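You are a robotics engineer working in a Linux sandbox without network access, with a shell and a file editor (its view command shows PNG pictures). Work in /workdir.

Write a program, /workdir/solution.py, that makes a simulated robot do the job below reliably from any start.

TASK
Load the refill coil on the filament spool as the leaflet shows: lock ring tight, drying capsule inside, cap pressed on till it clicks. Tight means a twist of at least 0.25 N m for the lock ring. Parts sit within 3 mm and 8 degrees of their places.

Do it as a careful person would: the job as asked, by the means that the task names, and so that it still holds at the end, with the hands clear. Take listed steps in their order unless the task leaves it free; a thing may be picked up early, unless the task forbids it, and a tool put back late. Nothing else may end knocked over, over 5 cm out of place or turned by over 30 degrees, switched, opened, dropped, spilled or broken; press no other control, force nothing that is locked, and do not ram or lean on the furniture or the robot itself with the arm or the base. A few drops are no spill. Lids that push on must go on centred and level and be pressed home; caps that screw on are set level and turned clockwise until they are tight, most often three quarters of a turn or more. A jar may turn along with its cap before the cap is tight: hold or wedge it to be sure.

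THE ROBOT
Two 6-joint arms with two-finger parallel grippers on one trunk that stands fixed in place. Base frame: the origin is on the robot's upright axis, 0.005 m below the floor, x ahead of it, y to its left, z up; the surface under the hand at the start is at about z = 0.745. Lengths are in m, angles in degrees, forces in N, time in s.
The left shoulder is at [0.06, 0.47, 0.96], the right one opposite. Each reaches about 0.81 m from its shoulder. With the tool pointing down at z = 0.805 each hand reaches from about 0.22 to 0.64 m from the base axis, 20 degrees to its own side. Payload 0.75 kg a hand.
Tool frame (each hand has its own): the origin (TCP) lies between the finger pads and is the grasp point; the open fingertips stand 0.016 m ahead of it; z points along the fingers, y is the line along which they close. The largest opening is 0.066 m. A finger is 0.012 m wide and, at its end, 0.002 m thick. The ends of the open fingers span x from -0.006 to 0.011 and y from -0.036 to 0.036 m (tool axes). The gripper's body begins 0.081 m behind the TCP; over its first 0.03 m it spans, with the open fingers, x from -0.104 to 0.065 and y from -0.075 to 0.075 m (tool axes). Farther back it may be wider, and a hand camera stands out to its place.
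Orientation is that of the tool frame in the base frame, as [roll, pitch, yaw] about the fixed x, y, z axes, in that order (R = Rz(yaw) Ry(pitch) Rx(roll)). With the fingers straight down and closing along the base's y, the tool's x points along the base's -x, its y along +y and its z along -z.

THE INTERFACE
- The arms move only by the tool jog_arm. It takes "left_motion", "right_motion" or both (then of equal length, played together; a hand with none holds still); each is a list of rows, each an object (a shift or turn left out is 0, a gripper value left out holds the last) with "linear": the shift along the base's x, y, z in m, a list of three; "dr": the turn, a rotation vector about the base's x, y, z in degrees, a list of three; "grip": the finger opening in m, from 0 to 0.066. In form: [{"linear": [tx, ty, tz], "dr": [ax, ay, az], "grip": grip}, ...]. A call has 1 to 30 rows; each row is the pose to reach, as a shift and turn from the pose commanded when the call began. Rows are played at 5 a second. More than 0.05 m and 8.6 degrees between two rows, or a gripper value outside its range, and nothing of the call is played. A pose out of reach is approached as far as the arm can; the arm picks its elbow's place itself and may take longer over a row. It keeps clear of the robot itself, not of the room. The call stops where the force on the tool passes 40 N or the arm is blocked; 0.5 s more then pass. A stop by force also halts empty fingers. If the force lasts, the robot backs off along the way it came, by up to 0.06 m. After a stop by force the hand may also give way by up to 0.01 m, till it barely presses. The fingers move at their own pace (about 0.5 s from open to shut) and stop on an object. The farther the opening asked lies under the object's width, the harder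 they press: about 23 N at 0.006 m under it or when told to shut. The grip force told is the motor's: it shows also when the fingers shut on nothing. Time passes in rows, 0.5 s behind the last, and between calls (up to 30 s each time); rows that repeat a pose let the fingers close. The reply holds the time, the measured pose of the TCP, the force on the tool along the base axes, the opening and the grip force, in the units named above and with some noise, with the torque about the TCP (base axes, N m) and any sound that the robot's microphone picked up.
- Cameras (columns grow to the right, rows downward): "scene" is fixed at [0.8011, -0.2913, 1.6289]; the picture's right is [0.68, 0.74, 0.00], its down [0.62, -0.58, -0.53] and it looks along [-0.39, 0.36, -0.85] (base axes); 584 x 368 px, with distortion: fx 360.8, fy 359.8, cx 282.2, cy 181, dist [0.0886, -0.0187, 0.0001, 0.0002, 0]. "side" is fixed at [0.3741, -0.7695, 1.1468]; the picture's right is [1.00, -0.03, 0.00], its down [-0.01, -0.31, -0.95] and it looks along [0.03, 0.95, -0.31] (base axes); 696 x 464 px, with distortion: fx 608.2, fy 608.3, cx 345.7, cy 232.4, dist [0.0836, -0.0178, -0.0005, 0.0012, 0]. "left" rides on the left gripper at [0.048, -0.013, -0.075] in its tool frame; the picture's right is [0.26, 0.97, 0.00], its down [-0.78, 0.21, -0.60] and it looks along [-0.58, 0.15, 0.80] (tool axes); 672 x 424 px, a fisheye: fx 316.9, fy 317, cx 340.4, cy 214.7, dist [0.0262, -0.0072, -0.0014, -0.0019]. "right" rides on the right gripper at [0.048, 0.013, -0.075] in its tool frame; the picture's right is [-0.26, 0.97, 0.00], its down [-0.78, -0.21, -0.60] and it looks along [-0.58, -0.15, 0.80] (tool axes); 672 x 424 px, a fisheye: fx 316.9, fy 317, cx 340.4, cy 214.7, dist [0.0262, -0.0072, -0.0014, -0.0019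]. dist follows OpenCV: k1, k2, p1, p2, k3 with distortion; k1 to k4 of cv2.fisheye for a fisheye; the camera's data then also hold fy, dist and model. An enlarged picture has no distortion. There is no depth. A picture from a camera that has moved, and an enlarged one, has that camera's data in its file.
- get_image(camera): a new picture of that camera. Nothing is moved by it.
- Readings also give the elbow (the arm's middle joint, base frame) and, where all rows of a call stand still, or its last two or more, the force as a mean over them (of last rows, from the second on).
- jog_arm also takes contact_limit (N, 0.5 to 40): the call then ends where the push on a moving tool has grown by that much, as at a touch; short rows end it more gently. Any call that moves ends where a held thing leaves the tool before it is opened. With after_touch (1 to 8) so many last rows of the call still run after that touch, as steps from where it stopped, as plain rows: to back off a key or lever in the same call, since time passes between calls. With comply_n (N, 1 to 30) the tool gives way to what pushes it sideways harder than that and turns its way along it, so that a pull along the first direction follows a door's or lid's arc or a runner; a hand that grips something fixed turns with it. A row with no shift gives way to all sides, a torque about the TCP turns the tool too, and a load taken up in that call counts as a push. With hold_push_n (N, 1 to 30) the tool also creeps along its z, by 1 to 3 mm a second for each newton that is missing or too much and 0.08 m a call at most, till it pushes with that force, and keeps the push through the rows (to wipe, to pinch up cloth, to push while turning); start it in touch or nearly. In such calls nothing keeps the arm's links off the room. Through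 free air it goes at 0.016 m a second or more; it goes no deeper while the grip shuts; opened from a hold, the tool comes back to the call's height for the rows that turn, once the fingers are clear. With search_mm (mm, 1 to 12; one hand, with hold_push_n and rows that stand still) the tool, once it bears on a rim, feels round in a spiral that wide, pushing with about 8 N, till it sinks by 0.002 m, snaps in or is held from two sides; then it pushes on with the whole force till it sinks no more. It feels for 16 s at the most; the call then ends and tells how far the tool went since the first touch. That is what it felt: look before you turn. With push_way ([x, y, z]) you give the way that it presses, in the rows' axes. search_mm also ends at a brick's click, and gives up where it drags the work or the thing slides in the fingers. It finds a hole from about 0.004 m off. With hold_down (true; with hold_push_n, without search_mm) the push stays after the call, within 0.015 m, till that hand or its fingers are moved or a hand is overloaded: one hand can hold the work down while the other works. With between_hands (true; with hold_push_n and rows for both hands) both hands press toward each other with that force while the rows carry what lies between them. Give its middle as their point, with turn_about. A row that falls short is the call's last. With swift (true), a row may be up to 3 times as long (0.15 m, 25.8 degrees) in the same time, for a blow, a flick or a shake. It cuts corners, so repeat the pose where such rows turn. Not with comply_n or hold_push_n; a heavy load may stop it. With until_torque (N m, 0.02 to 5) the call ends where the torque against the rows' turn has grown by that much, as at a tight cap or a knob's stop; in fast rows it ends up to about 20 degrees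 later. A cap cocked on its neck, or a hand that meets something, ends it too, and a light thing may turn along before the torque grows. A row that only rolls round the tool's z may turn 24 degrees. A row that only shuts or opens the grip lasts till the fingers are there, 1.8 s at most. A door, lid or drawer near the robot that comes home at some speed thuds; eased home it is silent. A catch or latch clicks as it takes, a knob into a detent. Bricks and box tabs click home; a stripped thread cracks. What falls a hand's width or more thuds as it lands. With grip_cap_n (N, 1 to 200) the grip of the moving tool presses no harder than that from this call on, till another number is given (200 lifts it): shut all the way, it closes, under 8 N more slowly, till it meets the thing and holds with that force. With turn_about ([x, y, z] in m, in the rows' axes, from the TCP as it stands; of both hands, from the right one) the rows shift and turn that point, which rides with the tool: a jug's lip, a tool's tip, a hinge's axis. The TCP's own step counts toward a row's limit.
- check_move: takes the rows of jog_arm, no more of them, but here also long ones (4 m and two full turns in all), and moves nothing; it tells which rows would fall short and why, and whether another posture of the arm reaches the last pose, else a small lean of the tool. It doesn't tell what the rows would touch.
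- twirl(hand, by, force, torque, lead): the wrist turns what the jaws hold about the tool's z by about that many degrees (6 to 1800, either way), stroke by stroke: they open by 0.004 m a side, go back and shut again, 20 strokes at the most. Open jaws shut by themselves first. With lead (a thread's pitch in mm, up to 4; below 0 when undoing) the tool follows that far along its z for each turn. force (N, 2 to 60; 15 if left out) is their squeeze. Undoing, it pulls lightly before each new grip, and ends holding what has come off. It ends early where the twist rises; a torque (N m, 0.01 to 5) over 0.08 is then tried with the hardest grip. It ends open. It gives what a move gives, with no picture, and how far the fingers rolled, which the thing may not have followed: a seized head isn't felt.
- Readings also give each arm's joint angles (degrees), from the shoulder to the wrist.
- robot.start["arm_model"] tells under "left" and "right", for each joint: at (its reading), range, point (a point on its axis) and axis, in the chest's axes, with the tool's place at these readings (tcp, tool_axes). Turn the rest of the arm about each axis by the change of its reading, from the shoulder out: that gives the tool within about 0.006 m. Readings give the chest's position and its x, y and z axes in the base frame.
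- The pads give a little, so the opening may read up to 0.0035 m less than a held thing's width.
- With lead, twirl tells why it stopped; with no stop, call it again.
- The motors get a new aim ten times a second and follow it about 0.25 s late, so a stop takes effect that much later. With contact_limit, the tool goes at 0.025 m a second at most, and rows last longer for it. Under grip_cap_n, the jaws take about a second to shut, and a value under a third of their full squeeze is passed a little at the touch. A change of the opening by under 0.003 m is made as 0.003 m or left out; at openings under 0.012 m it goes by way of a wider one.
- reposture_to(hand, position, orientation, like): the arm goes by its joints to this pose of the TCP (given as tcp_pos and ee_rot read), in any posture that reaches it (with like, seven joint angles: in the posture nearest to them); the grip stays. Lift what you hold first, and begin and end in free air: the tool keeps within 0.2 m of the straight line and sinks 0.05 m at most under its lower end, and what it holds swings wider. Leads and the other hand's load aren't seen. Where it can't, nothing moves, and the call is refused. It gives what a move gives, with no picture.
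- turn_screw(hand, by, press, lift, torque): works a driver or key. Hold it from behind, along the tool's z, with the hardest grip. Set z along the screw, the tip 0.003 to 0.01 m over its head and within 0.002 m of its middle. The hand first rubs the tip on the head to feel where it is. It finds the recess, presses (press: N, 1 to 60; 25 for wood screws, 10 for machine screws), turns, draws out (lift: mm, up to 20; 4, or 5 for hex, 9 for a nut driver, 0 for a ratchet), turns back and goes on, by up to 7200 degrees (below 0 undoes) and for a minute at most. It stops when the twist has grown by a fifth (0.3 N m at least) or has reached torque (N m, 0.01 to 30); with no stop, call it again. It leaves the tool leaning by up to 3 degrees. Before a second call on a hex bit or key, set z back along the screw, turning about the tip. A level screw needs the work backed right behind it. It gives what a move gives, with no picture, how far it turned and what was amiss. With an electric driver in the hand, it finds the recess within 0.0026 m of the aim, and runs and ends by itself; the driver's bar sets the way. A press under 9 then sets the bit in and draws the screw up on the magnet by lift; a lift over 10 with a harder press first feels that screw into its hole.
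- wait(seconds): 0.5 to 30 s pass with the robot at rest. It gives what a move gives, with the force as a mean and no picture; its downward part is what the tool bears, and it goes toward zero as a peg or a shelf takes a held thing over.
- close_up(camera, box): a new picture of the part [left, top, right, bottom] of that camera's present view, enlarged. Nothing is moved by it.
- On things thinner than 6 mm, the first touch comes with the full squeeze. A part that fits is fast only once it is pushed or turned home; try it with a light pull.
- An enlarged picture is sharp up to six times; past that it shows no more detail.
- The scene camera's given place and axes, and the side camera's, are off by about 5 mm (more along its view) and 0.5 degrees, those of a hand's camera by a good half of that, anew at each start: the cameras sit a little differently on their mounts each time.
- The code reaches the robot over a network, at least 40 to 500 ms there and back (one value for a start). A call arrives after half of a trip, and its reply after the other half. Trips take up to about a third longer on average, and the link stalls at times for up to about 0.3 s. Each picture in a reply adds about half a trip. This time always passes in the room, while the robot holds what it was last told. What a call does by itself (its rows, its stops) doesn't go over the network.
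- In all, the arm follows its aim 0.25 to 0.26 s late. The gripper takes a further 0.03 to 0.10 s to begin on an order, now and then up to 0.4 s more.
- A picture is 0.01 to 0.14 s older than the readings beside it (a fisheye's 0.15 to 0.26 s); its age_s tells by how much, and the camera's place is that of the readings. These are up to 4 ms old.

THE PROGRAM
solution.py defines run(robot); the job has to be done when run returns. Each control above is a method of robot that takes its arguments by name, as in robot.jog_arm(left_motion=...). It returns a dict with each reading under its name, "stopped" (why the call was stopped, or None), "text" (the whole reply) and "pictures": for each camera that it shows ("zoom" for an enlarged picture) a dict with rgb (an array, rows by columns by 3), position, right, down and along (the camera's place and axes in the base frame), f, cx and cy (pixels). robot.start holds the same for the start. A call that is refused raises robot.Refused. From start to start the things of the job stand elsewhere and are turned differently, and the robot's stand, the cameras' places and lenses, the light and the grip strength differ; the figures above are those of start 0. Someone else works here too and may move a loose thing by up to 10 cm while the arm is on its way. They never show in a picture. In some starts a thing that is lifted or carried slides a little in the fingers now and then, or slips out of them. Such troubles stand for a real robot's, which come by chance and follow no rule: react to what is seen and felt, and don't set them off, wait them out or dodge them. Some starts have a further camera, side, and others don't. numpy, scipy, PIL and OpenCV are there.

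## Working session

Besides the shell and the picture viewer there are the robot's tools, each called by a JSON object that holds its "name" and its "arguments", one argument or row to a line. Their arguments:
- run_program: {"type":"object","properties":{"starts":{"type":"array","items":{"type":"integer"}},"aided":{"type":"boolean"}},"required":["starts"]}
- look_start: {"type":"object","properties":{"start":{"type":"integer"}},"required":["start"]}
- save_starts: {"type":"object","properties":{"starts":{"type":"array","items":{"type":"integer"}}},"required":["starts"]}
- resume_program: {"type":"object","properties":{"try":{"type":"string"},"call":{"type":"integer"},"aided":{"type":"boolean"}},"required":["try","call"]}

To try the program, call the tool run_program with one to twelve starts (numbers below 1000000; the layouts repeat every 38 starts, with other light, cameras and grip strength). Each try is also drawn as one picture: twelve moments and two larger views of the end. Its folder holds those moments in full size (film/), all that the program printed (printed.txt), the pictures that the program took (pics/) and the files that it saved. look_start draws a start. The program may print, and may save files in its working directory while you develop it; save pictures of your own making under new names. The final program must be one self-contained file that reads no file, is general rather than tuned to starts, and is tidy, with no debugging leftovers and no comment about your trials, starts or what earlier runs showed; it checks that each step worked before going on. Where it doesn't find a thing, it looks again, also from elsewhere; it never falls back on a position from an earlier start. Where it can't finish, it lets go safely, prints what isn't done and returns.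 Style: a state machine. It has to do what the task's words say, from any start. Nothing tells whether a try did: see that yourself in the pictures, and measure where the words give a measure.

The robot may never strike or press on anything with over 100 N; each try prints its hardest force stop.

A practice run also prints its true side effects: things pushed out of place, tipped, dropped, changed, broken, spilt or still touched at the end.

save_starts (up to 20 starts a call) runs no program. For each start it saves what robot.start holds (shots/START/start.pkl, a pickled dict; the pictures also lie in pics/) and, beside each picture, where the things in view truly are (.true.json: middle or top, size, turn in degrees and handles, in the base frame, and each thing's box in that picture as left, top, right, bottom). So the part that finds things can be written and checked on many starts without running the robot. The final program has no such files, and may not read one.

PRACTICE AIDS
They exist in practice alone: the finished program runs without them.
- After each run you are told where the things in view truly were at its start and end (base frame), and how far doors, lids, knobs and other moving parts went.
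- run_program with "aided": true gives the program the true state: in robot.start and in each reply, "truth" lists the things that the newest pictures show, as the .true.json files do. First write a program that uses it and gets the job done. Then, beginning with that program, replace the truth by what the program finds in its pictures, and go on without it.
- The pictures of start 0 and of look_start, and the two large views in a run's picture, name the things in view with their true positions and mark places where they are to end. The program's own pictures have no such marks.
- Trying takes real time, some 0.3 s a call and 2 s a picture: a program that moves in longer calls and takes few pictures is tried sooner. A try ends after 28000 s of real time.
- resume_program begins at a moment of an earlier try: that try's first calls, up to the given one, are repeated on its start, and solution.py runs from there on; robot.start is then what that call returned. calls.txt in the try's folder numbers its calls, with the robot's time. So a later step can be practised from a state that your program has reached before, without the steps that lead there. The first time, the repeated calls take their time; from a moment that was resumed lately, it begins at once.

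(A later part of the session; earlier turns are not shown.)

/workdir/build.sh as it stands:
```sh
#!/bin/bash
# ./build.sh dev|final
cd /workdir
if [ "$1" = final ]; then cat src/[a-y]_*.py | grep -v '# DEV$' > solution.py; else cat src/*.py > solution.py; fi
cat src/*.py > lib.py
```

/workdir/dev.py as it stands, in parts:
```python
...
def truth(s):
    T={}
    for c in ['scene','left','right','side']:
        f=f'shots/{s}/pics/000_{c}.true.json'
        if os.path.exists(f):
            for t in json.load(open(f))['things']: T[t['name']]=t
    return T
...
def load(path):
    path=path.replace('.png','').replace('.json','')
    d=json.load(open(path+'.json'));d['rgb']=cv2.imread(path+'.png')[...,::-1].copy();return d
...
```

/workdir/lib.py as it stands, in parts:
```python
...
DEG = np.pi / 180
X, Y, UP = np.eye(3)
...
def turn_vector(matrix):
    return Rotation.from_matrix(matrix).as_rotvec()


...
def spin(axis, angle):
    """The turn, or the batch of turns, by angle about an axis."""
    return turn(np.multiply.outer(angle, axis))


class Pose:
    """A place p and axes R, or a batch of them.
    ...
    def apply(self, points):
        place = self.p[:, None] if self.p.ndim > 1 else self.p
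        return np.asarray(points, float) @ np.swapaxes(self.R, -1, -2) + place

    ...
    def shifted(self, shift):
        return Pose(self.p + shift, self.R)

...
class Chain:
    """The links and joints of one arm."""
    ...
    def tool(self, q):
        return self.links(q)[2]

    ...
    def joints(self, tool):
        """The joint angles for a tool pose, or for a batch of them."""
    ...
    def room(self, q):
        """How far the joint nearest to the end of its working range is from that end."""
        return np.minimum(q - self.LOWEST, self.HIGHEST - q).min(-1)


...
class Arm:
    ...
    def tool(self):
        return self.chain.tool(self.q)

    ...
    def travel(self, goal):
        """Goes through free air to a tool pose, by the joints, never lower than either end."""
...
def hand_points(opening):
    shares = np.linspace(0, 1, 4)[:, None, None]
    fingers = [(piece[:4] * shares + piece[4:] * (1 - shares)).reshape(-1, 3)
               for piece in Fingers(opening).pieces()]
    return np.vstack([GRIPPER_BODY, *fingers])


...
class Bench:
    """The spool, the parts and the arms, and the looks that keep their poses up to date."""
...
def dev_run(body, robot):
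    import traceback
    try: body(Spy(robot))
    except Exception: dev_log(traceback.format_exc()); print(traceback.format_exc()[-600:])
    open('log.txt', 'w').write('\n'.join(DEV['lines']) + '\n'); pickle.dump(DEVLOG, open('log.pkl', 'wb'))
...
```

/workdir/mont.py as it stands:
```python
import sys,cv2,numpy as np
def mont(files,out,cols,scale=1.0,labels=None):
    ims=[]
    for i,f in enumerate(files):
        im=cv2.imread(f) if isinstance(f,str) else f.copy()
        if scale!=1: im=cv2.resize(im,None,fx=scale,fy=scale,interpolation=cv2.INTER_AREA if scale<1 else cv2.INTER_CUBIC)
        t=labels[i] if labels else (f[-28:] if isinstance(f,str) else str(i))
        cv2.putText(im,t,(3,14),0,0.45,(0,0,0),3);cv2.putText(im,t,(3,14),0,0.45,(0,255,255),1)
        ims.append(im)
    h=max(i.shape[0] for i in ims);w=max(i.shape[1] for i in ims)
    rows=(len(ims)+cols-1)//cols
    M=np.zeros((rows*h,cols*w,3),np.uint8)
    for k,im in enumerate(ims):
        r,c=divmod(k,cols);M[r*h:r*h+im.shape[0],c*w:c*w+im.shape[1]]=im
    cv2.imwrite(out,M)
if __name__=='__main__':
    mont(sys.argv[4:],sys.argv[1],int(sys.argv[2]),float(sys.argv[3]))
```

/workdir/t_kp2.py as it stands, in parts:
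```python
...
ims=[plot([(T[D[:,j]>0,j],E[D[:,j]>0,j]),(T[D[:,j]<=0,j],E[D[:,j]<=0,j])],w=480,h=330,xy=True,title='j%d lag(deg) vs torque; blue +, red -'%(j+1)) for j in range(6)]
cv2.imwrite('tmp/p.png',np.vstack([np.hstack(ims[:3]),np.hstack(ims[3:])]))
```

```bash
cd /workdir && cat src/f_bench.py src/z_dev.py src/zz_exp.py; cat dev.py; cat lg.sh fm.py
```

```text
# ---------------------------------------------------------------------------------------------
# What is known of the bench
# ---------------------------------------------------------------------------------------------

class Bench:
    """The spool, the parts and the arms, and the looks that keep their poses up to date."""

    def __init__(self, robot):
        self.robot = robot
        self.arms = [Arm(robot, "left"), Arm(robot, "right")]
        self.parts = parts_in_order()
        self.mounted = []
        self.spool = None
        self.sightings = []

    @property
    def level(self):
        """The height of the board."""
        return self.spool.p[2]

    @property
    def top(self):
        """How high the spool is with all that is on it."""
        return max([SPOOL.height] + [part.seat + part.shape.height for part in self.mounted])

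    @property
    def carry_level(self):
        return self.level + self.top + 20 * MM

    def other(self, arm):
        return self.arms[1 - self.arms.index(arm)]

    def on_spool(self, height):
        return self.spool.shifted(UP * height)

    def stack(self):
        """The shape of the spool with all that is on it."""
        shape = SPOOL
        for part in self.mounted:
            shape = shape.with_part(part.shape, part.seat)
        return shape

    def obstacles(self, taken=None):
        found = [Obstacle(part.pose, part.shape.radius, part.shape.height) for part in self.parts
                 if part is not taken and part.pose is not None and part not in self.mounted]
        wheel = max([4 * MM] + [48 * MM for part in self.mounted[:2]])
        found.append(Obstacle(self.spool, SPOOL.radius, wheel - 10 * MM))
        found.append(Obstacle(self.spool, STEM.radius, STEM.height - 10 * MM))
        return found

    def find_fingers(self, arm, views):
        """Measures how the camera sits on the hand, from views given in the tool frame."""
        found = fit(Fingers(arm.opening), views, Pose(), 2.5 * MM, 0.3 * DEG)
        dev_fit("fingers", views, found)  # DEV
        if found.good():
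            arm.mount = Pose(Fingers.pivot - found.pose.apply(Fingers.pivot))
        return found.good()

    def sight_spool(self, arm, view, spread):
        """Measures the bare spool with a hand's camera and learns from it about the arm."""
        rough = fit(SPOOL, [view], self.spool, spread, 6 * spread)
        dev_fit("spool", [view], rough)  # DEV
        if not rough.good(0.55):
            return False
        views = [arm.look(rough.pose.apply(shape.hull(5 * MM))) for shape in (SPOOL, STEM)]
        found = fit(SPOOL, views, rough.pose, 1.5 * MM, 0.7 * DEG)
        dev_fit("spool", views, found)  # DEV
        if not found.good(0.55):
            return False
        self.sightings.append((arm, arm.read, (arm.tool @ arm.mount).inverse() @ found.pose))
        return True

    def calibrate(self, surveyed):
        """Finds the joints' offsets and the spool's place that agree best with all sightings."""
        doubt = np.r_[[8 * MM] * 3, np.tile(np.array([2, 1, 1, 4, 2, 3, 0.3, 0.3, 0.3]) * DEG, 2)]
        tips = [arm.mount.apply(Fingers.pivot) for arm in self.arms]

        def misses(x):
            self.spool = surveyed.shifted(x[:3] * doubt[:3])
            for arm, tip, values in zip(self.arms, tips, (x * doubt)[3:].reshape(2, 9)):
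                R = turn(values[6:])
                arm.offsets, arm.mount = values[:6], Pose(tip - R @ Fingers.pivot, R)
            found = [x]
            for arm, read, seen in self.sightings:
                pose = arm.chain.tool(read + arm.offsets) @ arm.mount @ seen
                found += [(pose.at(0.06) - self.spool.at(0.06)) / (0.5 * MM),
                          pose.axis[:2] / (0.2 * DEG)]
            return np.concatenate(found)

        left = misses(least_squares(misses, np.zeros(len(doubt)), loss="soft_l1", f_scale=2).x)
        dev_log("calib", self.spool.p / MM, [a.offsets / DEG for a in self.arms], left[21:].std())  # DEV

    def see_stem(self, arm, blockers=()):
        """The spool's pose as this arm finds it from where it is now."""
        view = arm.look(self.on_spool(0.03).apply(STEM.hull(8 * MM) * (1, 1, 0.7)))
        blockers = [*blockers, *[(part.shape, part.pose) for part in self.mounted]]
        found = fit(STEM, [view], self.spool, 1.0 * MM, 0.1 * DEG, blockers)
        dev_fit("stem", [view], found, self.spool)  # DEV
        shift = found.pose.at(STEM.height) - self.spool.at(STEM.height)
        return self.spool.shifted(shift) if found.good(0.5, 60) else self.spool

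    def see(self, arm, part, guess, spread, lean):
        """Measures a part with one hand's camera."""
        view = arm.look(guess.apply(part.shape.hull(3 * spread)))
        blockers = [(other.shape, other.pose) for other in self.parts
                    if other is not part and other.pose is not None]
        found = fit(part.shape, [view], guess, spread, lean, blockers + [(SPOOL, self.spool)])
        dev_fit(part.name, [view], found, guess)  # DEV
        return found


import pickle
np.set_printoptions(precision=2, suppress=True, linewidth=200)
DEVLOG = []
DEV = {'n': 0, 'truth': {}, 'calls': 0, 'lines': []}
def dev_log(*a): DEV['lines'].append('%3d ' % DEV['calls'] + ' '.join(str(round(x, 3)) if isinstance(x, float) else str(x) for x in a))
def dev_reply(arm, reply):
    DEVLOG.append((arm.side, arm.aim.copy(), arm.read.copy(), arm.offsets.copy(), {k: v for k, v in reply.items() if k != 'pictures'}, DEV['calls']))
    odd = [l for l in reply['text'].split('\n') if not l.startswith(('time', 'left_', 'right_', 'chest', 'left joints', 'right joints')) or 'reach' in l]
    if odd or reply['stopped']: dev_log('   !!', reply['time'], arm.side, reply['stopped'], odd)
def dev_fit(name, views, f, ref=None):
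    ims = []
    for view in views:
        im = np.clip(view.rgb[..., ::-1], 0, 255).astype(np.uint8).copy()
        e = cv2.morphologyEx(view.clear, cv2.MORPH_GRADIENT, np.ones((2, 2), np.uint8)); im[e > 0] = (255, 255, 0)
        if hasattr(f, 'debug'):
            probes, found, off, pred = f.debug; a = 0
            for p in probes:
                if p.view is view:
                    for uv, ac, ok, m in zip(p.uv, p.across, found[a:], pred[a:]):
                        cv2.circle(im, tuple(np.round((uv + ac * m) * 8).astype(int)), 12, (0, 255, 0) if ok else (255, 0, 255), -1, cv2.LINE_AA, 3)
                a += p.count
        ims.append(np.pad(im, ((0, max(v.rgb.shape[0] for v in views) - len(im)), (0, 0), (0, 0))))
    DEV['n'] += 1
    cv2.imwrite('f%03d.jpg' % DEV['n'], np.hstack(ims))
    t = DEV['truth'].get(name.replace(' on spool', ''))
    dev_log('  f%03d' % DEV['n'], name, 'sup %.2f n %d err %.2f/%.2f' % (f.support, f.count, f.error / MM, f.lean_error / DEG), 'p', (f.pose.p - (0 if ref is None else ref.p)) / MM, 'lean', f.pose.axis[:2] / DEG,
            *(('T', t['centre'], t['tilt'], t['yaw']) if t else ()))
class Spy:
    def __init__(s, robot): s.robot = robot; s.start = robot.start; s.Refused = robot.Refused
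    def __getattr__(s, name):
        def call(**kw):
            DEV['calls'] += 1
            r = getattr(s.robot, name)(**kw)
            for t in r.get('truth') or []: DEV['truth'][t['name']] = t
            return r
        return call
def dev_run(body, robot):
    import traceback
    try: body(Spy(robot))
    except Exception: dev_log(traceback.format_exc()); print(traceback.format_exc()[-600:])
    open('log.txt', 'w').write('\n'.join(DEV['lines']) + '\n'); pickle.dump(DEVLOG, open('log.pkl', 'wb'))
def run(robot): dev_run(body,robot)
def body(robot):
    T={t['name']:t for t in robot.start['truth']}
    B=Bench(robot);P=Planner(B)
    sv=B.spool=Pose(np.array(T['spool half']['centre'])-SPOOL.pivot)
    for p in B.parts: p.pose=Pose(np.array(T[p.name]['centre'])-p.shape.pivot)
    def park(arm): arm.travel(Pose(arm.chain.shoulder+[0.3,0,0.02],spin(Y,np.pi-15*DEG)))
    for arm in B.arms: park(arm)
    for arm in B.arms:
        fv=[]
        for k,(back,up,tilt,yaw) in enumerate(((0.15,0.2,10,0),(0.06,0.14,30,-40),(0.06,0.14,30,40),(0.0,0.125,25,0),(0.0,0.115,45,0))):
            arm.travel(P.viewpoint(arm,B.spool.p,back,up,tilt*DEG,yaw*DEG))
            v=arm.look();B.sight_spool(arm,v,(15 if k==0 else 8)*MM)
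            v.pose=(arm.tool@arm.mount).inverse()@v.pose;v.clear[:]=1;fv.append(v)
            if k==2: B.find_fingers(arm,fv)
            B.calibrate(sv)
        park(arm)
    def state(arm,tag,goal): dev_log('  ',tag,'miss',(arm.tool.p-goal.p)/MM,'F',arm.force,'T',arm.torque,'w',arm.opening/MM)
    for part in B.parts:
        tr=P.transfer(part,part.pose,B.on_spool(part.seat));arm=tr.arm;other=B.other(arm)
        dev_log('==',part.name,arm.side,tr.cost,'tilt',angle_between(tr.grasp.axis,-UP)/DEG,arm.chain.joints(tr.pick)/DEG,arm.chain.joints(tr.place)/DEG)
        def grasp_pose():
            ts=spun(part.pose,tr.grasp,np.arange(360)*DEG);return ts[np.einsum('nij,ij->n',ts.R,tr.pick.R).argmax()]
        arm.grip=part.opening
        arm.travel(tr.pick.shifted(-0.1*tr.pick.axis*(1,1,0)+UP*(B.level+0.135-tr.pick.p[2])))
        part.pose=B.see(arm,part,part.pose,8*MM,8*DEG).pose
        arm.glide(grasp_pose().shifted(UP*0.035),0.1)
        part.pose=B.see(arm,part,part.pose,2*MM,2*DEG).pose
        g=grasp_pose();arm.glide(g.shifted(UP*5*MM));arm.glide(g,0.02,free=False);state(arm,'at',g)
        held=arm.tool.inverse()@part.pose
        arm.set_grip(0);arm.load=-3 if part.name=='refill coil' else 0;arm.load_point=held.p
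        arm.glide(arm.tool.shifted(UP*(B.carry_level-part.pose.p[2])),0.08);state(arm,'lift',g)
        f=B.see(arm,part,arm.tool@held,2*MM,4*DEG);held=arm.tool.inverse()@f.pose
        spool=B.spool
        def tool_for(h):
            now=tr.place@held
            return Pose(spool.at(h),swing(now.axis,UP)@now.R)@held.inverse()
        arm.travel(tool_for(B.top+0.025))
        spool=B.see_stem(arm,[(part.shape,arm.tool@held)])
        f=B.see(arm,part,arm.tool@held,2*MM,4*DEG);held=arm.tool.inverse()@f.pose
        def go(h,free=False,off=0):
            g=tool_for(h).shifted(off);arm.glide(g,0.03,free=free,point=held.p);state(arm,'h%.0f'%(h/MM),g);return arm.tool.p[2]-g.p[2]
        go(B.top+0.012,True);go(B.top+0.006,True);base=arm.force[2]
        radial=unit((spool.p-arm.chain.shoulder)*(1,1,0));tang=np.cross(UP,radial)
        end={'lock ring':0.072,'drying capsule':0.07,'stem cap':0.09}.get(part.name,part.seat+0.003)
        for off in (0,0,.7,-.7):
            h=part.entry+0.004;go(h,off=tang*off*MM)
            while h>-0.01:
                h-=0.005;miss=go(h,off=tang*off*MM)
                if miss/0.003+(arm.force[2]-base)/4>2:
                    if h+miss<end: break
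                    t=np.linspace(0,1,25)[1:];a=np.sin(np.pi*t)**.5
                    g=tool_for(h+miss-0.004).shifted(tang*off*MM)
                    path=Pose(g.p+np.outer(2.5*MM*a*np.sin(6*np.pi*t),radial)+np.outer(1.5*MM*a*np.sin(4*np.pi*t),tang),np.tile(g.R,(24,1,1)))
                    arm.follow(arm.sparing(arm.chain.joints(path),g.apply(held.p)),False);state(arm,'wiggled',g)
                    h=h+miss-0.007;miss=go(h,off=tang*off*MM)
                    if miss/0.003+(arm.force[2]-base)/4>2: break
            f=B.see(arm,part,arm.tool@held,2*MM,4*DEG);held=arm.tool.inverse()@f.pose;dev_log('   height',(f.pose.p-spool.p)/MM)
            if h+miss<end: break
        def twist(): return (arm.torque+np.cross(arm.tool.p-spool.p,arm.force))[2]
        def swing_round(a,drop=0,pace=3,**o):
            n=3+int(abs(a)/pace);s=eased(n);R=spin(UP,a*DEG*s)
            now=arm.tool;g=now.shifted((spool.p-now.apply(held.p))*(1,1,0))
            return arm.follow(arm.chain.joints(g.turned(R,spool.p).shifted(np.outer(s,-UP*drop))),False,**o)
        if part.name=='lock ring':
            swing_round(-45,0.003);dev_log('twist',twist(),arm.force)
            for k in range(16):
                arm.set_grip(part.opening)
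                g=arm.tool;z=f.pose.p[2]-(arm.tool@held).p[2]
                swing_round(90,-z)
                f=B.see(arm,part,f.pose,1*MM,1*DEG);dev_log('   height',(f.pose.p-spool.p)/MM)
                arm.set_grip(0)
                if (f.pose.p-spool.p)[2]>0.0625: swing_round(-90,0.001);dev_log('twist',twist(),arm.force)
                else:
                    for i in range(18):
                        swing_round(-5,0);dev_log('twist',twist(),arm.force,(arm.read-arm.aim)/DEG)
                        if twist()>0.5: break
                    if twist()>0.5: break
        if part.name=='stem cap':
            for F in (8,14,20,26,30):
                arm.load=F;go(h+miss-0.003);f=B.see(arm,part,arm.tool@held,2*MM,4*DEG);dev_log('   height',(f.pose.p-spool.p)/MM)
            arm.load=0;go(h+miss)
        arm.load=0
        arm.set_grip(part.opening);state(arm,'open',g)
        arm.glide(arm.tool.shifted(UP*(B.level+0.15-arm.tool.p[2])),0.08)
        f=B.see(arm,part,f.pose,2*MM,2*DEG);dev_log('   final',(f.pose.p-spool.p)/MM);part.pose=f.pose;B.mounted.append(part)
        park(arm)
    v=View(robot.start['pictures']['scene']);robot.close_up(camera='scene',box=v.box_round(B.spool.apply(SPOOL.hull(.02))))
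import json,pickle,numpy as np,cv2,glob,os
from mont import mont
def truth(s):
    T={}
    for c in ['scene','left','right','side']:
        f=f'shots/{s}/pics/000_{c}.true.json'
        if os.path.exists(f):
            for t in json.load(open(f))['things']: T[t['name']]=t
    return T
def start(s): return pickle.load(open(f'shots/{s}/start.pkl','rb'))
def load(path):
    path=path.replace('.png','').replace('.json','')
    d=json.load(open(path+'.json'));d['rgb']=cv2.imread(path+'.png')[...,::-1].copy();return d
np.set_printoptions(precision=2,suppress=True,linewidth=200)
def draw(view,f,im=None,k=0):
    if im is None:
        im=np.clip(view.rgb[...,::-1],0,255).astype(np.uint8).copy()
        e=cv2.morphologyEx(view.clear,cv2.MORPH_GRADIENT,np.ones((2,2),np.uint8));im[e>0]=(255,255,0)
    if not hasattr(f,'debug'): return im
    probes,found,off,pred=f.debug
    if k>=len(probes): return im
    a=sum(p.count for p in probes[:k]);p=probes[k]
    for uv,ac,ok,m in zip(p.uv,p.across,found[a:],pred[a:]):
        cv2.circle(im,tuple(np.round((uv+ac*m)*8).astype(int)),10,(0,255,0) if ok else (255,0,255),-1,cv2.LINE_AA,3)
    return im
def dims(sh,fits,anchors=()):
    V=np.unique(np.vstack(sh.outlines)[:,:2],axis=0);rs=np.unique(V[:,0]);zs=np.unique(V[:,1]);nd=len(rs)+len(zs)
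    n=nd+6*len(fits);H=np.zeros((n,n));b=np.zeros(n)
    for k,f in enumerate(fits):
        probes,found,off,pred=f.debug;p=probes[0];L=f.pose.local(p.points)*1e3;r=np.hypot(L[:,0],L[:,1])
        ri=abs(r[:,None]-rs).argmin(1);zi=abs(L[:,2,None]-zs).argmin(1)
        out=np.c_[L[:,:2]/r[:,None],0*r]@f.pose.R.T
        J=np.zeros((len(r),n));i=np.arange(len(r))
        J[i,ri]=(p.slopes[:,:3]*out).sum(1)*1e-3;J[i,len(rs)+zi]=p.slopes[:,:3]@f.pose.axis*1e-3
        J[:,nd+6*k:nd+6*k+6]=p.slopes*1e-3
        w=p.strength.max(1)*(p.strength.max(1)>.3)/(1+((off-pred)/2)**2)
        H+=(J.T*w)@J;b+=(J.T*w)@off
    pr=np.r_[np.full(nd,1/.3**2),np.full(n-nd,1e-5)]
    for kind,val in anchors: pr[abs(rs-val).argmin() if kind=='r' else len(rs)+abs(zs-val).argmin()]=1e6
    C=np.linalg.inv(H+np.diag(pr));x=C@b;s=np.sqrt(np.diag(C))
    print('r',' '.join('%.1f>%.2f(%.2f)'%(a,a+d,e) for a,d,e in zip(rs,x,s)))
    print('z',' '.join('%.1f>%.2f(%.2f)'%(a,a+d,e) for a,d,e in zip(zs,x[len(rs):],s[len(rs):])))
#!/bin/bash
# lg.sh [start] : log of the latest run of that start
cat $(ls -d /workdir/runs/*_start${1:-*} | tail -1)/log.txt
import sys,glob
from mont import mont
run=sorted(glob.glob('runs/*_start'+sys.argv[1]))[-1] if '_' not in sys.argv[1] else 'runs/'+sys.argv[1]
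mont([run+'/f%03d.jpg'%int(n) for n in sys.argv[4:]],'tmp/m1.png',int(sys.argv[2]),float(sys.argv[3]),['f'+n for n in sys.argv[4:]])
```

View /workdir/start0/pics/000_scene.png

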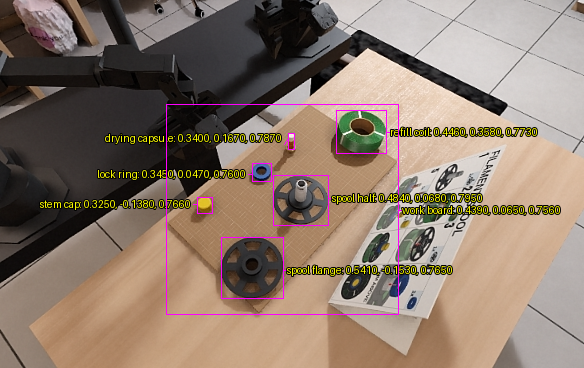

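View /workdir/start0/pics/000_side.png

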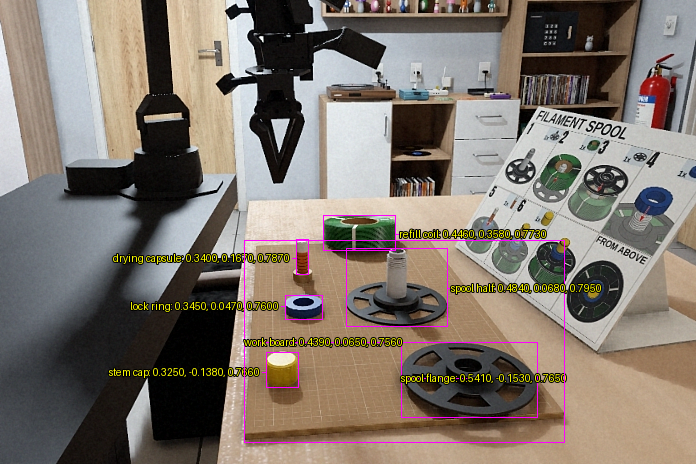

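```bash
cd /workdir && ls runs runs/014_start23 | head -80; cat shots/0/pics/000_scene.true.json | head -80; ls pics tmp
```

```text
runs:
003_start5
004_start5
005_start4
006_start13
006_start2
006_start23
006_start4
007_start12
007_start19
007_start26
008_start0
008_start13
008_start8
009_start0
010_start0
010_start13
010_start8
011_start23
012_start0
013_start23
014_start23

runs/014_start23:
calls.txt
f001.jpg
f002.jpg
f003.jpg
f004.jpg
f005.jpg
f006.jpg
f007.jpg
f008.jpg
f009.jpg
f010.jpg
f011.jpg
f012.jpg
f013.jpg
f014.jpg
f015.jpg
f016.jpg
f017.jpg
f018.jpg
f019.jpg
f020.jpg
f021.jpg
f022.jpg
f023.jpg
f024.jpg
f025.jpg
f026.jpg
f027.jpg
f028.jpg
f029.jpg
f030.jpg
f031.jpg
f032.jpg
f033.jpg
f034.jpg
f035.jpg
f036.jpg
f037.jpg
f038.jpg
f039.jpg
f040.jpg
f041.jpg
f042.jpg
f043.jpg
f044.jpg
f045.jpg
f046.jpg
f047.jpg
f048.jpg
f049.jpg
f050.jpg
f051.jpg
f052.jpg
f053.jpg
f054.jpg
f055.jpg
{"time_s": 0.0, "things": [{"name": "refill coil", "centre": [0.446, 0.358, 0.773], "size": [0.141, 0.139, 0.041], "yaw": -12.0, "tilt": 7, "foot_top_z": [0.743, 0.804], "box": [336, 110, 386, 153]}, {"name": "spool flange", "centre": [0.541, -0.153, 0.765], "size": [0.152, 0.15, 0.024], "yaw": -71.0, "tilt": 0, "foot_top_z": [0.753, 0.777], "box": [221, 237, 283, 298]}, {"name": "drying capsule", "centre": [0.34, 0.167, 0.787], "size": [0.018, 0.018, 0.068], "yaw": -85.0, "tilt": 0, "foot_top_z": [0.753, 0.821], "box": [288, 133, 294, 149]}, {"name": "lock ring", "centre": [0.345, 0.047, 0.76], "size": [0.054, 0.054, 0.014], "yaw": -85.0, "tilt": 0, "foot_top_z": [0.753, 0.767], "box": [252, 163, 271, 181]}, {"name": "stem cap", "centre": [0.325, -0.138, 0.766], "size": [0.036, 0.036, 0.027], "yaw": -12.0, "tilt": 0, "foot_top_z": [0.753, 0.78], "box": [197, 197, 212, 213]}, {"name":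 "work board", "centre": [0.439, 0.065, 0.756], "size": [0.58, 0.34, 0.022], "yaw": -85.0, "tilt": 0, "foot_top_z": [0.745, 0.767], "box": [166, 104, 398, 314]}, {"name": "spool half", "centre": [0.484, 0.068, 0.795], "size": [0.152, 0.15, 0.084], "yaw": -85.0, "tilt": 0, "foot_top_z": [0.753, 0.837], "box": [273, 175, 328, 225]}]}pics:

tmp:
exp1.py
exp2.py
f_13.png
f_2.png
f_23.png
f_4.png
flange.png
m1.png
m2.png
m3.png
p.png
spool.png
```

```bash
cd /workdir && cp src/zz_exp.py tmp/exp3.py && ./lg.sh 23 | grep -n "reach" | head -5 | cut -c1-600; ./lg.sh 23 | grep "==" | cut -c1-300
cat > src/zz_exp.py <<'EOF'
def run(robot): dev_run(body,robot)
def body(robot):
    B=Bench(robot)
    def park(arm): arm.travel(Pose(arm.chain.shoulder+[0.3,0,0.02],spin(Y,np.pi-15*DEG)))
    for arm in B.arms: park(arm)
    arm=B.arms[0]
    arm.travel(Pose([0.4,0.1,0.95],spin(UP,-45*DEG)@spin(Y,np.pi-15*DEG)))
    rng=np.random.default_rng(0);out=[]
    s=arm.chain.tool(arm.aim)
    while len(out)<500:
        p=np.array([rng.uniform(0.14,0.33),rng.uniform(-0.25,0.45),rng.uniform(0.76,0.9)])
        if rng.random()<.6: p[2]=0.765
        a=p-arm.chain.shoulder
        R=spin(UP,np.arctan2(a[1],a[0])+rng.uniform(-60,60)*DEG)@spin(Y,np.pi-rng.uniform(0,55)*DEG)
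        g=Pose(p,R)
        if arm.chain.room(arm.chain.joints(g))<0 or arm.chain.room(arm.chain.joints(g.shifted(UP*.1)))<0: continue
        rows=[{"linear":(x.p-s.p).tolist(),"dr":(turn_vector(x.R@s.R.T)/DEG).tolist()} for x in (g.shifted(UP*.1),g)]
        r=robot.check_move(left_motion=rows)
        out.append((p,R,r['text']))
    pickle.dump(out,open('chk.pkl','wb'))
EOF
./build.sh dev
```

```text
233:331    !! 788.5 left None ["left hand out of reach, approached as far as the arm can: row 2 (row 2: the arm would meet the robot's body; short by 0.004 m and 0.0 degrees)"]
234:332    !! 791.7 left None ["left hand out of reach, approached as far as the arm can: row 12 (row 12: the arm would meet the robot's body; short by 0.003 m and 0.0 degrees)"]
 48 == refill coil left 0.624 tilt 26.658 [-16.    29.54 109.02 -38.88  23.77  24.29] [-44.1   51.09  64.73  -4.56  37.75 -34.35]
 73 == spool flange right 0.297 tilt 20.0 [29.   34.93 97.62  0.74 27.46 -1.6 ] [44.74 50.33 59.12  2.33 50.64 -6.42]
110 == lock ring right 0.151 tilt 25.0 [ 58.21  39.76  92.62 -18.32  24.85  33.33] [44.57 46.06 66.32  3.38 42.77 -7.41]
295 == drying capsule right 0.158 tilt 25.0 [58.88 43.39 74.04  0.78 37.57 -1.63] [44.57 43.91 65.01  3.18 46.22 -7.12]
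325 == stem cap left 0.171 tilt 30.0 [-69.96  51.97  68.38  -0.04  29.66   0.08] [-48.72  51.24  53.44  -0.9   45.33   1.74]
```

{"name": "run_program", "arguments": {
  "starts": [23],
  "aided": true
}}

```text
start 23: the program ran to its end; ended at 165 s after 505 calls; force stops 0; side effects: none; picture: runs/015_start23/film.png
truly, at the start (base frame, m): refill coil middle [0.49, 0.237, 0.768], turned -176.0 degrees; spool flange middle [0.505, -0.222, 0.76], turned -87.0 degrees; drying capsule middle [0.369, 0.045, 0.782], turned 81.0 degrees; lock ring middle [0.367, -0.025, 0.755], turned 111.0 degrees; stem cap middle [0.277, -0.125, 0.76], turned 113.0 degrees; spool half middle [0.493, -0.027, 0.79], turned -87.0 degrees; work board middle [0.448, -0.03, 0.751], turned -87.0 degrees
truly, at the end (base frame, m): refill coil middle [0.49, 0.237, 0.768], turned -176.0 degrees; spool flange middle [0.505, -0.222, 0.76], turned -87.0 degrees; drying capsule middle [0.369, 0.045, 0.782], turned 81.0 degrees; lock ring middle [0.367, -0.025, 0.755], turned 111.0 degrees; stem cap middle [0.277, -0.125, 0.76], turned 113.0 degrees; spool half middle [0.493, -0.027, 0.79], turned -87.0 degrees; work board middle [0.448, -0.03, 0.751], turned -87.0 degrees; spool leaflet middle [0.75, 0.123, 0.872], turned -89.0 degrees
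```

```bash
cd /workdir && cat > t_chk.py <<'EOF'
import pickle,numpy as np,re,collections
from lib import *
D=pickle.load(open('runs/015_start23/chk.pkl','rb'))
c=collections.Counter(re.sub(r'[\d.]+','#',t)[:230] for p,R,t in D)
for k,v in c.most_common(8): print(v,k)
ch=Chain((0.06,0.47,0.96))
im=np.full((760,1000,3),255,np.uint8)
for p,R,t in D:
    bad="body" in t
    w=p-0.2*R[:,2]
    for k,(a) in enumerate((p,w)):
        cv2.circle(im,(int(a[0]*1000)+50+k*500,int((0.47-a[1])*1000)),4 if p[2]==.765 else 2,(0,0,255) if bad else (0,160,0),-1)
for k in (0,500):
    for x in (0,.1,.2,.3,.4): cv2.line(im,(int(x*1000)+50+k,0),(int(x*1000)+50+k,760),(200,200,200))
cv2.line(im,(0,470),(1000,470),(200,200,200))
cv2.imwrite('tmp/p.png',im)
EOF
python3 t_chk.py
```

```text
281 every row is in reach
157 left hand would fall short: row # (row #: the arm would meet the robot's body; short by # m and # degrees; no clear posture reaches the last pose from here)
37 left hand would fall short: row # (row #: the arm would meet the robot's body; short by # m and # degrees; no clear posture reaches the last pose from here; it does with the tool turned by [-#, #, -#] degrees about the base axes)
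15 left hand would fall short: row # (row #: the arm would meet the robot's body; short by # m and # degrees; no clear posture reaches the last pose from here; it does with the tool turned by [#, #, -#] degrees about the base axes)
6 left hand would fall short: row # (row #: the arm would meet the robot's body; short by # m and # degrees; no clear posture reaches the last pose from here; it does with the tool turned by [#, #, #] degrees about the base axes)
2 left hand would fall short: row # (row #: the arm would meet the robot's body; short by # m and # degrees; no clear posture reaches the last pose from here; it does with the tool turned by [-#, #, #] degrees about the base axes)
2 left hand would fall short: row #, # (row #: the arm would meet the robot's body; short by # m and # degrees; no clear posture reaches the last pose from here)
```

View /workdir/tmp/p.png

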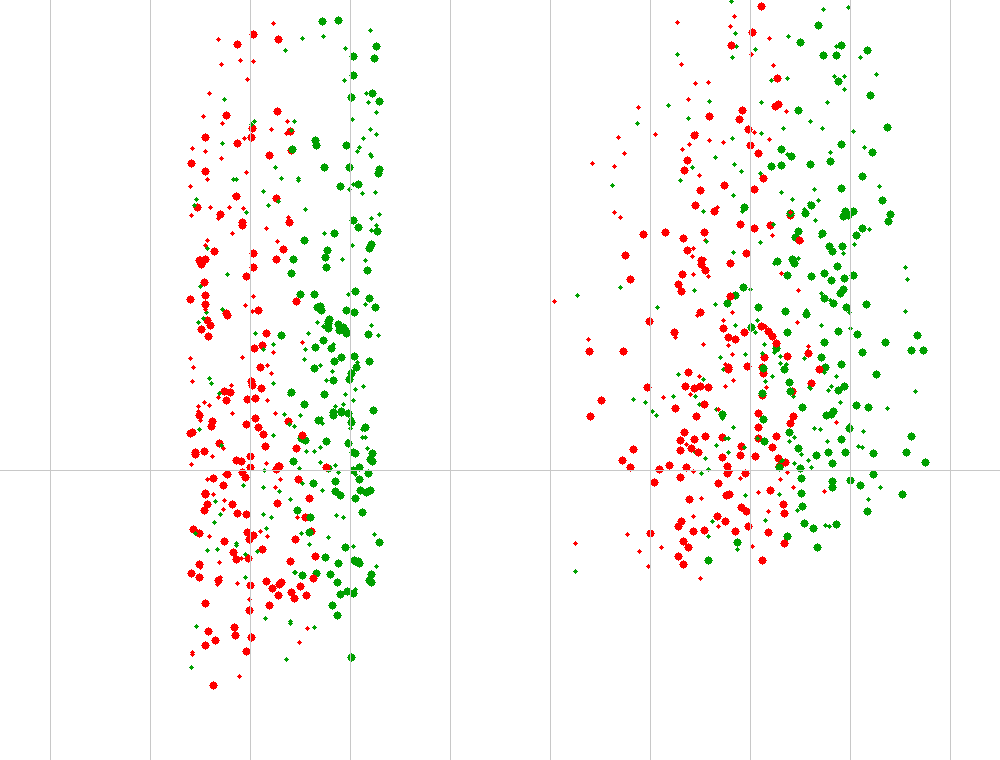

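```bash
cd /workdir && cat >> t_chk.py <<'EOF'
P=Pose(np.array([d[0] for d in D]),np.array([d[1] for d in D]));bad=np.array(["body" in d[2] for d in D])
pts=P.apply(hand_points(0.066))
best=[]
for x0 in np.arange(0.1,0.24,0.005):
  for z0 in np.arange(0.78,0.9,0.005):
    d=np.hypot(np.maximum(pts[...,0]-x0,0),np.maximum(pts[...,2]-z0,0)).min(1)
    thr=d[bad].max()
    best.append(((d[~bad]<=thr).sum(),x0,z0,thr))
best.sort();print(np.array(best[:10])*[1,1000,1000,1000])
g=ch.tool(np.array([-69.96,51.97,68.38,0,29.66,0])*DEG);p=g.apply(hand_points(.058));_,x0,z0,thr=best[0];print(np.hypot(np.maximum(p[...,0]-x0,0),np.maximum(p[...,2]-z0,0)).min())
EOF
python3 t_chk.py | tail -11
```

```text
[[ 58.   105.   845.    66.21]
 [ 61.   100.   840.    73.24]
 [ 61.   100.   845.    71.17]
 [ 61.   110.   850.    61.17]
 [ 61.   115.   850.    56.29]
 [ 63.   110.   845.    63.23]
 [ 63.   120.   855.    51.17]
 [ 63.   130.   860.    41.14]
 [ 64.   105.   840.    70.2 ]
 [ 64.   105.   850.    66.17]]
0.07443108556202353
```

```bash
cd /workdir && cat > t_chk2.py <<'EOF'
import pickle,numpy as np,re,collections
from lib import *
D=pickle.load(open('runs/015_start23/chk.pkl','rb'))
P=Pose(np.array([d[0] for d in D]),np.array([d[1] for d in D]));bad=np.array(["body" in d[2] for d in D])
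from scipy.optimize import minimize
def dist(x):
    S=x[2:].reshape(-1,4);S=np.vstack([S,S*(1,-1,1,1)])
    pts=P.apply(S[:,:3]);a=pts[...,0]-x[0];b=pts[...,2]-x[1]
    return (np.hypot(np.maximum(a,0),np.maximum(b,0))+np.minimum(np.maximum(a,b),0)-S[:,3]).min(1)
def loss(x): return np.logaddexp(0,np.where(bad,1,-1)*dist(x)/0.003).sum()
rng=np.random.default_rng(0);R=[]
for k in range(12):
    x0=np.r_[0.14,0.83,0.05,0.0,-0.075,0.04,0,0.06,-0.09,0.04,0,0,0,0.04]+rng.normal(0,.01,14)
    r=minimize(loss,x0,method='Powell',options=dict(maxfev=6000));R.append((r.fun,((dist(r.x)<0)!=bad).sum(),r.x*1000))
for r in sorted(R,key=lambda r:r[0])[:4]: print(r)
EOF
python3 t_chk2.py
```

```text
(np.float64(42.416201450647996), np.int64(10), array([187.78, 852.73,  -9.4 ,  11.55, -78.08,  47.69,  -5.28,  24.21, -82.87,  37.28,  14.82, -44.7 ,  20.48, -19.58]))
(np.float64(42.94386624058307), np.int64(10), array([154.77, 828.19,  31.82,   9.58, -80.53,  46.4 ,   7.32,  57.2 , -84.14,  40.76,  -8.07,  25.11, -26.22,  55.49]))
(np.float64(42.95496838067849), np.int64(9), array([169.93, 841.49,  27.33,  23.63, -83.03,  28.88,  -0.86, -44.3 , -87.72,  37.12, -12.64,  14.85, -27.47,  44.9 ]))
(np.float64(43.07840474264557), np.int64(9), array([167.33, 840.89,  22.78,   2.85, -86.27,  41.45,  -0.55,  44.83, -86.13,  39.11, -11.95,  17.11, -27.34,  45.16]))
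```

```bash
cd /workdir && grep -E "stem sup|==|final|calib" runs/014_start23/log.txt | cut -c1-150 | tail -22; sed -n '/== refill/,/== lock/p' runs/014_start23/log.txt | cut -c1-150 | head -60
```

```text
 12 calib [496.14 -28.58 751.44] [array([-0.95,  0.18, -1.46,  1.47, -1.28,  0.99]), array([0., 0., 0., 0., 0., 0.])] 0.775
 16 calib [497.04 -29.55 750.35] [array([-0.96,  0.22, -0.99,  1.45, -1.74,  1.23]), array([0., 0., 0., 0., 0., 0.])] 0.526
 20 calib [496.87 -29.38 750.52] [array([-0.95,  0.14, -0.87,  1.44, -1.79,  1.28]), array([0., 0., 0., 0., 0., 0.])] 0.495
 24 calib [496.51 -28.98 749.14] [array([-0.96,  0.03, -0.45,  1.45, -2.09,  1.25]), array([0., 0., 0., 0., 0., 0.])] 0.581
 30 calib [494.7  -30.42 748.87] [array([-1.16,  0.03, -0.4 ,  1.45, -2.12,  1.25]), array([-2.62, -0.05, -0.12,  3.58,  0.55,  1.96])] 0.531
 34 calib [496.23 -29.22 749.52] [array([-0.99,  0.  , -0.46,  1.45, -2.06,  1.25]), array([-1.82,  0.04, -0.5 ,  3.29,  0.8 ,  5.24])] 0.643
 38 calib [496.49 -29.06 749.82] [array([-0.96, -0.01, -0.48,  1.45, -2.03,  1.25]), array([-1.61,  0.  , -0.59,  3.19,  0.93,  5.34])] 0.525
 42 calib [496.35 -29.19 749.82] [array([-0.98, -0.01, -0.48,  1.45, -2.03,  1.25]), array([-1.59, -0.06, -0.49,  3.19,  0.88,  5.4 ])] 0.509
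 46 calib [495.58 -29.64 748.68] [array([-1.06,  0.05, -0.39,  1.45, -2.14,  1.25]), array([-1.57, -0.22, -0.  ,  3.19,  0.55,  5.38])] 0.542
 48 == refill coil left 0.624 tilt 26.658 [-16.    29.54 109.02 -38.88  23.77  24.29] [-44.1   51.09  64.73  -4.56  37.75 -34.35]
 59   f026 stem sup 0.00 n 0 err 1.00/0.10 p [0. 0. 0.] lean [0. 0.]
 71    final [ 0.12 -0.77  4.1 ]
 73 == spool flange right 0.297 tilt 20.0 [29.   34.93 97.62  0.74 27.46 -1.6 ] [44.74 50.33 59.12  2.33 50.64 -6.42]
 84   f033 stem sup 0.27 n 16 err 0.99/0.10 p [1.15 0.76 0.45] lean [-0.01 -0.  ]
109    final [-0.06  0.34 37.24]
110 == lock ring right 0.151 tilt 25.0 [ 58.21  39.76  92.62 -18.32  24.85  33.33] [44.57 46.06 66.32  3.38 42.77 -7.41]
121   f040 stem sup 0.66 n 120 err 0.28/0.10 p [ 0.26 -0.07 -0.26] lean [-0.01 -0.  ]
293    final [-1.54 11.24 63.26]
295 == drying capsule right 0.158 tilt 25.0 [58.88 43.39 74.04  0.78 37.57 -1.63] [44.57 43.91 65.01  3.18 46.22 -7.12]
307   f063 stem sup 0.05 n 23 err 0.42/0.10 p [-1.43  0.9  -0.96] lean [-0.    0.01]
324    final [-1.39 -1.25 48.16]
325 == stem cap left 0.171 tilt 30.0 [-69.96  51.97  68.38  -0.04  29.66   0.08] [-48.72  51.24  53.44  -0.9   45.33   1.74]
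 48 == refill coil left 0.624 tilt 26.658 [-16.    29.54 109.02 -38.88  23.77  24.29] [-44.1   51.09  64.73  -4.56  37.75 -34.35]
 50   f023 refill coil sup 0.87 n 482 err 0.12/0.10 p [ 7.3  -3.6   1.99] lean [0.03 0.19] T [0.49, 0.237, 0.768] 0 -176.0
 52   f024 refill coil sup 0.86 n 472 err 0.07/0.07 p [-0.26 -0.07 -0.64] lean [0.05 0.15] T [0.49, 0.237, 0.768] 0 -176.0
 54    at miss [0.29 0.14 0.23] F [-0.33  0.44  1.46] T [ 0.01  0.03 -0.09] w 48.0
 56    lift miss [-0.59  1.88 99.98] F [ 0.39 -0.31 -7.12] T [ 0.19 -0.12  0.05] w 38.2
 57   f025 refill coil sup 0.92 n 327 err 0.08/0.07 p [ 1.29 -3.85  3.16] lean [0.02 5.1 ] T [0.49, 0.238, 0.871] 5 -175.0
 59   f026 stem sup 0.00 n 0 err 1.00/0.10 p [0. 0. 0.] lean [0. 0.]
 60   f027 refill coil sup 0.84 n 298 err 0.09/0.08 p [-0.08 -0.16  0.35] lean [ 0.29 -0.23] T [0.492, -0.024, 0.876] 0 -174.0
 61    h96 miss [ 0.73  0.24 -1.68] F [-2.67  2.51 -2.98] T [0.31 0.03 0.01] w 38.2
 62    h90 miss [ 0.4   0.68 -2.35] F [ 6.62 -6.45 -4.91] T [0.31 0.02 0.02] w 38.2
 63    h19 miss [0.66 0.84 0.18] F [ 0.55 -0.54 -2.55] T [ 0.28  0.05 -0.02] w 38.2
 64    h14 miss [ 0.3   1.12 -0.3 ] F [-3.82  4.05 -1.83] T [ 0.17 -0.01  0.  ] w 38.0
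 65    h9 miss [ 0.26  0.59 -1.7 ] F [-2.98  3.08 -2.7 ] T [ 0.18 -0.01  0.  ] w 37.9
 66    h4 miss [0.82 0.35 0.74] F [-1.14  1.36 -2.28] T [0.21 0.06 0.03] w 37.9
 67    h-1 miss [ 1.1  -0.17  5.07] F [-1.48  1.44  0.46] T [ 0.35  0.07 -0.02] w 37.9
 68   f028 refill coil sup 0.94 n 303 err 0.09/0.07 p [ 0.21 -0.38  0.68] lean [0.19 0.63] T [0.493, -0.026, 0.773] 1 -174.0
 68    height [ 0.63 -0.17  4.42]
 69    open miss [  -1.59 -263.5     5.28] F [-2.83  2.84  1.27] T [0.09 0.04 0.  ] w 47.9
 71   f029 refill coil sup 0.90 n 461 err 0.09/0.10 p [-0.51 -0.6  -0.33] lean [0.11 0.15] T [0.493, -0.026, 0.772] 0 -174.0
 71    final [ 0.12 -0.77  4.1 ]
 73 == spool flange right 0.297 tilt 20.0 [29.   34.93 97.62  0.74 27.46 -1.6 ] [44.74 50.33 59.12  2.33 50.64 -6.42]
 75   f030 spool flange sup 0.72 n 533 err 0.15/0.13 p [ 0.07 -2.03  0.98] lean [0.1  0.17] T [0.505, -0.222, 0.76] 0 -87.0
 77   f031 spool flange sup 0.68 n 385 err 0.14/0.14 p [ 0.61 -0.36 -0.58] lean [0.1  0.13] T [0.505, -0.222, 0.76] 0 -87.0
 79    at miss [-1.07 -1.01 -1.36] F [-1.78 -0.89  1.82] T [-0.09  0.06  0.01] w 66.0
 81    lift miss [ -1.58  -1.21 101.63] F [ 0.63  0.7  -3.39] T [ 0.02 -0.11  0.  ] w 49.1
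 82   f032 spool flange sup 0.74 n 396 err 0.08/0.11 p [ 0.15 -0.64  0.28] lean [ 0.44 -0.1 ] T [0.505, -0.223, 0.863] 0 -86.0
 84   f033 stem sup 0.27 n 16 err 0.99/0.10 p [1.15 0.76 0.45] lean [-0.01 -0.  ]
 85   f034 spool flange sup 0.75 n 403 err 0.08/0.11 p [-0.01  0.53 -0.13] lean [0.07 0.07] T [0.492, -0.028, 0.868] 0 -66.0
 86    h96 miss [-1.14 -0.79 -2.88] F [-4.46 -4.78 -0.91] T [0.02 0.01 0.01] w 49.1
 87    h90 miss [0.05 0.04 2.01] F [0.44 0.28 0.62] T [-0.05  0.1  -0.02] w 49.1
 88    h81 miss [-0.6  -0.75 -1.49] F [-0.04 -0.05  0.44] T [-0.04  0.12  0.  ] w 49.1
 89    h76 miss [-0.6  -0.86  1.31] F [-2.13 -1.79  1.13] T [-0.07  0.09 -0.02] w 49.1
 90    h71 miss [0.67 0.08 5.9 ] F [-4.75 -4.73  5.6 ] T [-0.06  0.19  0.05] w 49.1
 91    wiggled miss [-0.58  0.4  -1.14] F [-4.59 -4.51 -0.23] T [ 0.03 -0.02  0.  ] w 49.1
 92    h69 miss [-0.56  0.68  0.67] F [-0.61 -0.77  0.21] T [-0.09  0.07 -0.01] w 49.1
 93    h64 miss [-0.32  1.05  3.87] F [-3.03 -2.45  5.06] T [-0.21  0.21  0.  ] w 49.1
 94    wiggled miss [-0.92  0.23  0.55] F [-5.6  -6.01 -0.28] T [ 0.01 -0.05 -0.03] w 49.1
 95    h61 miss [-0.74  0.23  2.26] F [-4.64 -4.9   3.43] T [ 0.    0.04 -0.03] w 49.1
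 96    h56 miss [-0.61  0.71  6.64] F [-5.35 -5.23  8.01] T [-0.13  0.22  0.  ] w 49.1
 97    wiggled miss [ 0.06  0.14 -0.28] F [-4.35 -5.19 -0.6 ] T [ 0.05 -0.06  0.02] w 49.1
 98    h56 miss [0.38 0.12 2.12] F [-2.48 -2.88  2.82] T [-0.05  0.05  0.01] w 49.1
 99    h51 miss [ 0.3  -0.07  2.64] F [-5.36 -5.36  3.94] T [-0.05  0.03  0.02] w 49.1
100    h46 miss [0.3  0.09 2.35] F [-0.74 -0.44  2.  ] T [-0.1   0.06  0.08] w 49.1
101    h41 miss [ 0.54 -0.04  0.46] F [-2.58 -3.06  1.35] T [-0.02  0.01 -0.01] w 49.0
102    h36 miss [ 0.67 -0.04  4.36] F [-3.5  -3.28  7.07] T [-0.15  0.22  0.02] w 49.0
103    wiggled miss [1.1  0.24 0.07] F [-5.46 -5.64  0.52] T [ 0.09 -0.06 -0.01] w 49.0
104    h33 miss [1.09 0.26 2.89] F [-3.61 -3.77  2.78] T [ 0.1  -0.09 -0.09] w 49.0
105    h28 miss [1.35 0.39 7.68] F [ -9.95 -10.11  10.14] T [-0.03 -0.17 -0.14] w 49.0
106   f035 spool flange sup 0.70 n 278 err 0.09/0.12 p [-0.23 -0.69  0.33] lean [0.36 0.33] T [0.494, -0.027, 0.797] 0 -65.0
106    height [ 1.06 -0.31 36.38]
107    open miss [ 5.14 -0.4  -1.27] F [-2.42 -2.85  5.7 ] T [-0.04  0.18  0.11] w 65.9
109   f036 spool flange sup 0.70 n 475 err 0.09/0.10 p [-1.12  0.65  0.85] lean [0.14 0.66] T [0.493, -0.027, 0.797] 0 -66.0
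109    final [-0.06  0.34 37.24]
110 == lock ring right 0.151 tilt 25.0 [ 58.21  39.76  92.62 -18.32  24.85  33.33] [44.57 46.06 66.32  3.38 42.77 -7.41]
```

```bash
cd /workdir && sed -n '/== drying/,$p' runs/014_start23/log.txt | grep " f0" | cut -c1-170; python3 fm.py 014_start23 3 0.6 60 61 62 64 67 68; python3 - <<'EOF'
from dev import *
for s in range(28):
    T=truth(s);print(s,[(k.split()[-1],t['tilt'],round((t['centre'][2]-T['spool half']['foot_top_z'][0])*1000)) for k,t in T.items() if t['tilt'] and 'leaf' not in k])
EOF
```

```text
298   f060 drying capsule sup 0.78 n 214 err 0.43/0.18 p [ 3.36 -1.08 -0.1 ] lean [ 0.09 -0.12] T [0.369, 0.045, 0.782] 0 81.0
300   f061 drying capsule sup 0.70 n 303 err 0.13/0.06 p [ 0.44 -0.51 -0.23] lean [0.12 0.11] T [0.369, 0.045, 0.782] 0 81.0
305   f062 drying capsule sup 0.72 n 184 err 0.14/0.10 p [ 0.61  0.86 -2.54] lean [3.45 2.92] T [0.37, 0.044, 0.887] 1 81.0
307   f063 stem sup 0.05 n 23 err 0.42/0.10 p [-1.43  0.9  -0.96] lean [-0.    0.01]
308   f064 drying capsule sup 0.66 n 168 err 0.16/0.10 p [0.15 0.29 0.  ] lean [ 0.02 -0.15] T [0.492, -0.031, 0.893] 4 71.0
321   f065 drying capsule sup 0.55 n 88 err 0.28/0.45 p [-2.71 -2.29  0.17] lean [2.81 1.78] T [0.49, -0.03, 0.831] 4 72.0
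324   f066 drying capsule sup 0.62 n 192 err 0.21/0.24 p [1.92 1.11 1.8 ] lean [0.14 0.15] T [0.491, -0.028, 0.831] 0 72.0
328   f067 stem cap sup 0.94 n 322 err 0.17/0.13 p [ 7.35 -0.7  -1.3 ] lean [-23.02  -1.31] T [0.277, -0.125, 0.759] 24 113.0
330   f068 stem cap sup 0.94 n 341 err 0.06/0.07 p [0.54 0.46 0.21] lean [-23.    -1.38] T [0.277, -0.125, 0.759] 24 113.0
0 [('coil', 7, 20)]
1 []
2 []
3 []
4 [('cap', 20, 10)]
5 []
6 []
7 []
8 []
9 []
10 []
11 [('cap', 20, 11)]
12 []
13 []
14 []
15 []
16 [('cap', 19, 10)]
17 [('cap', 20, 10)]
18 []
19 []
20 []
21 []
22 []
23 [('cap', 26, 12)]
24 []
25 []
26 []
27 []
```

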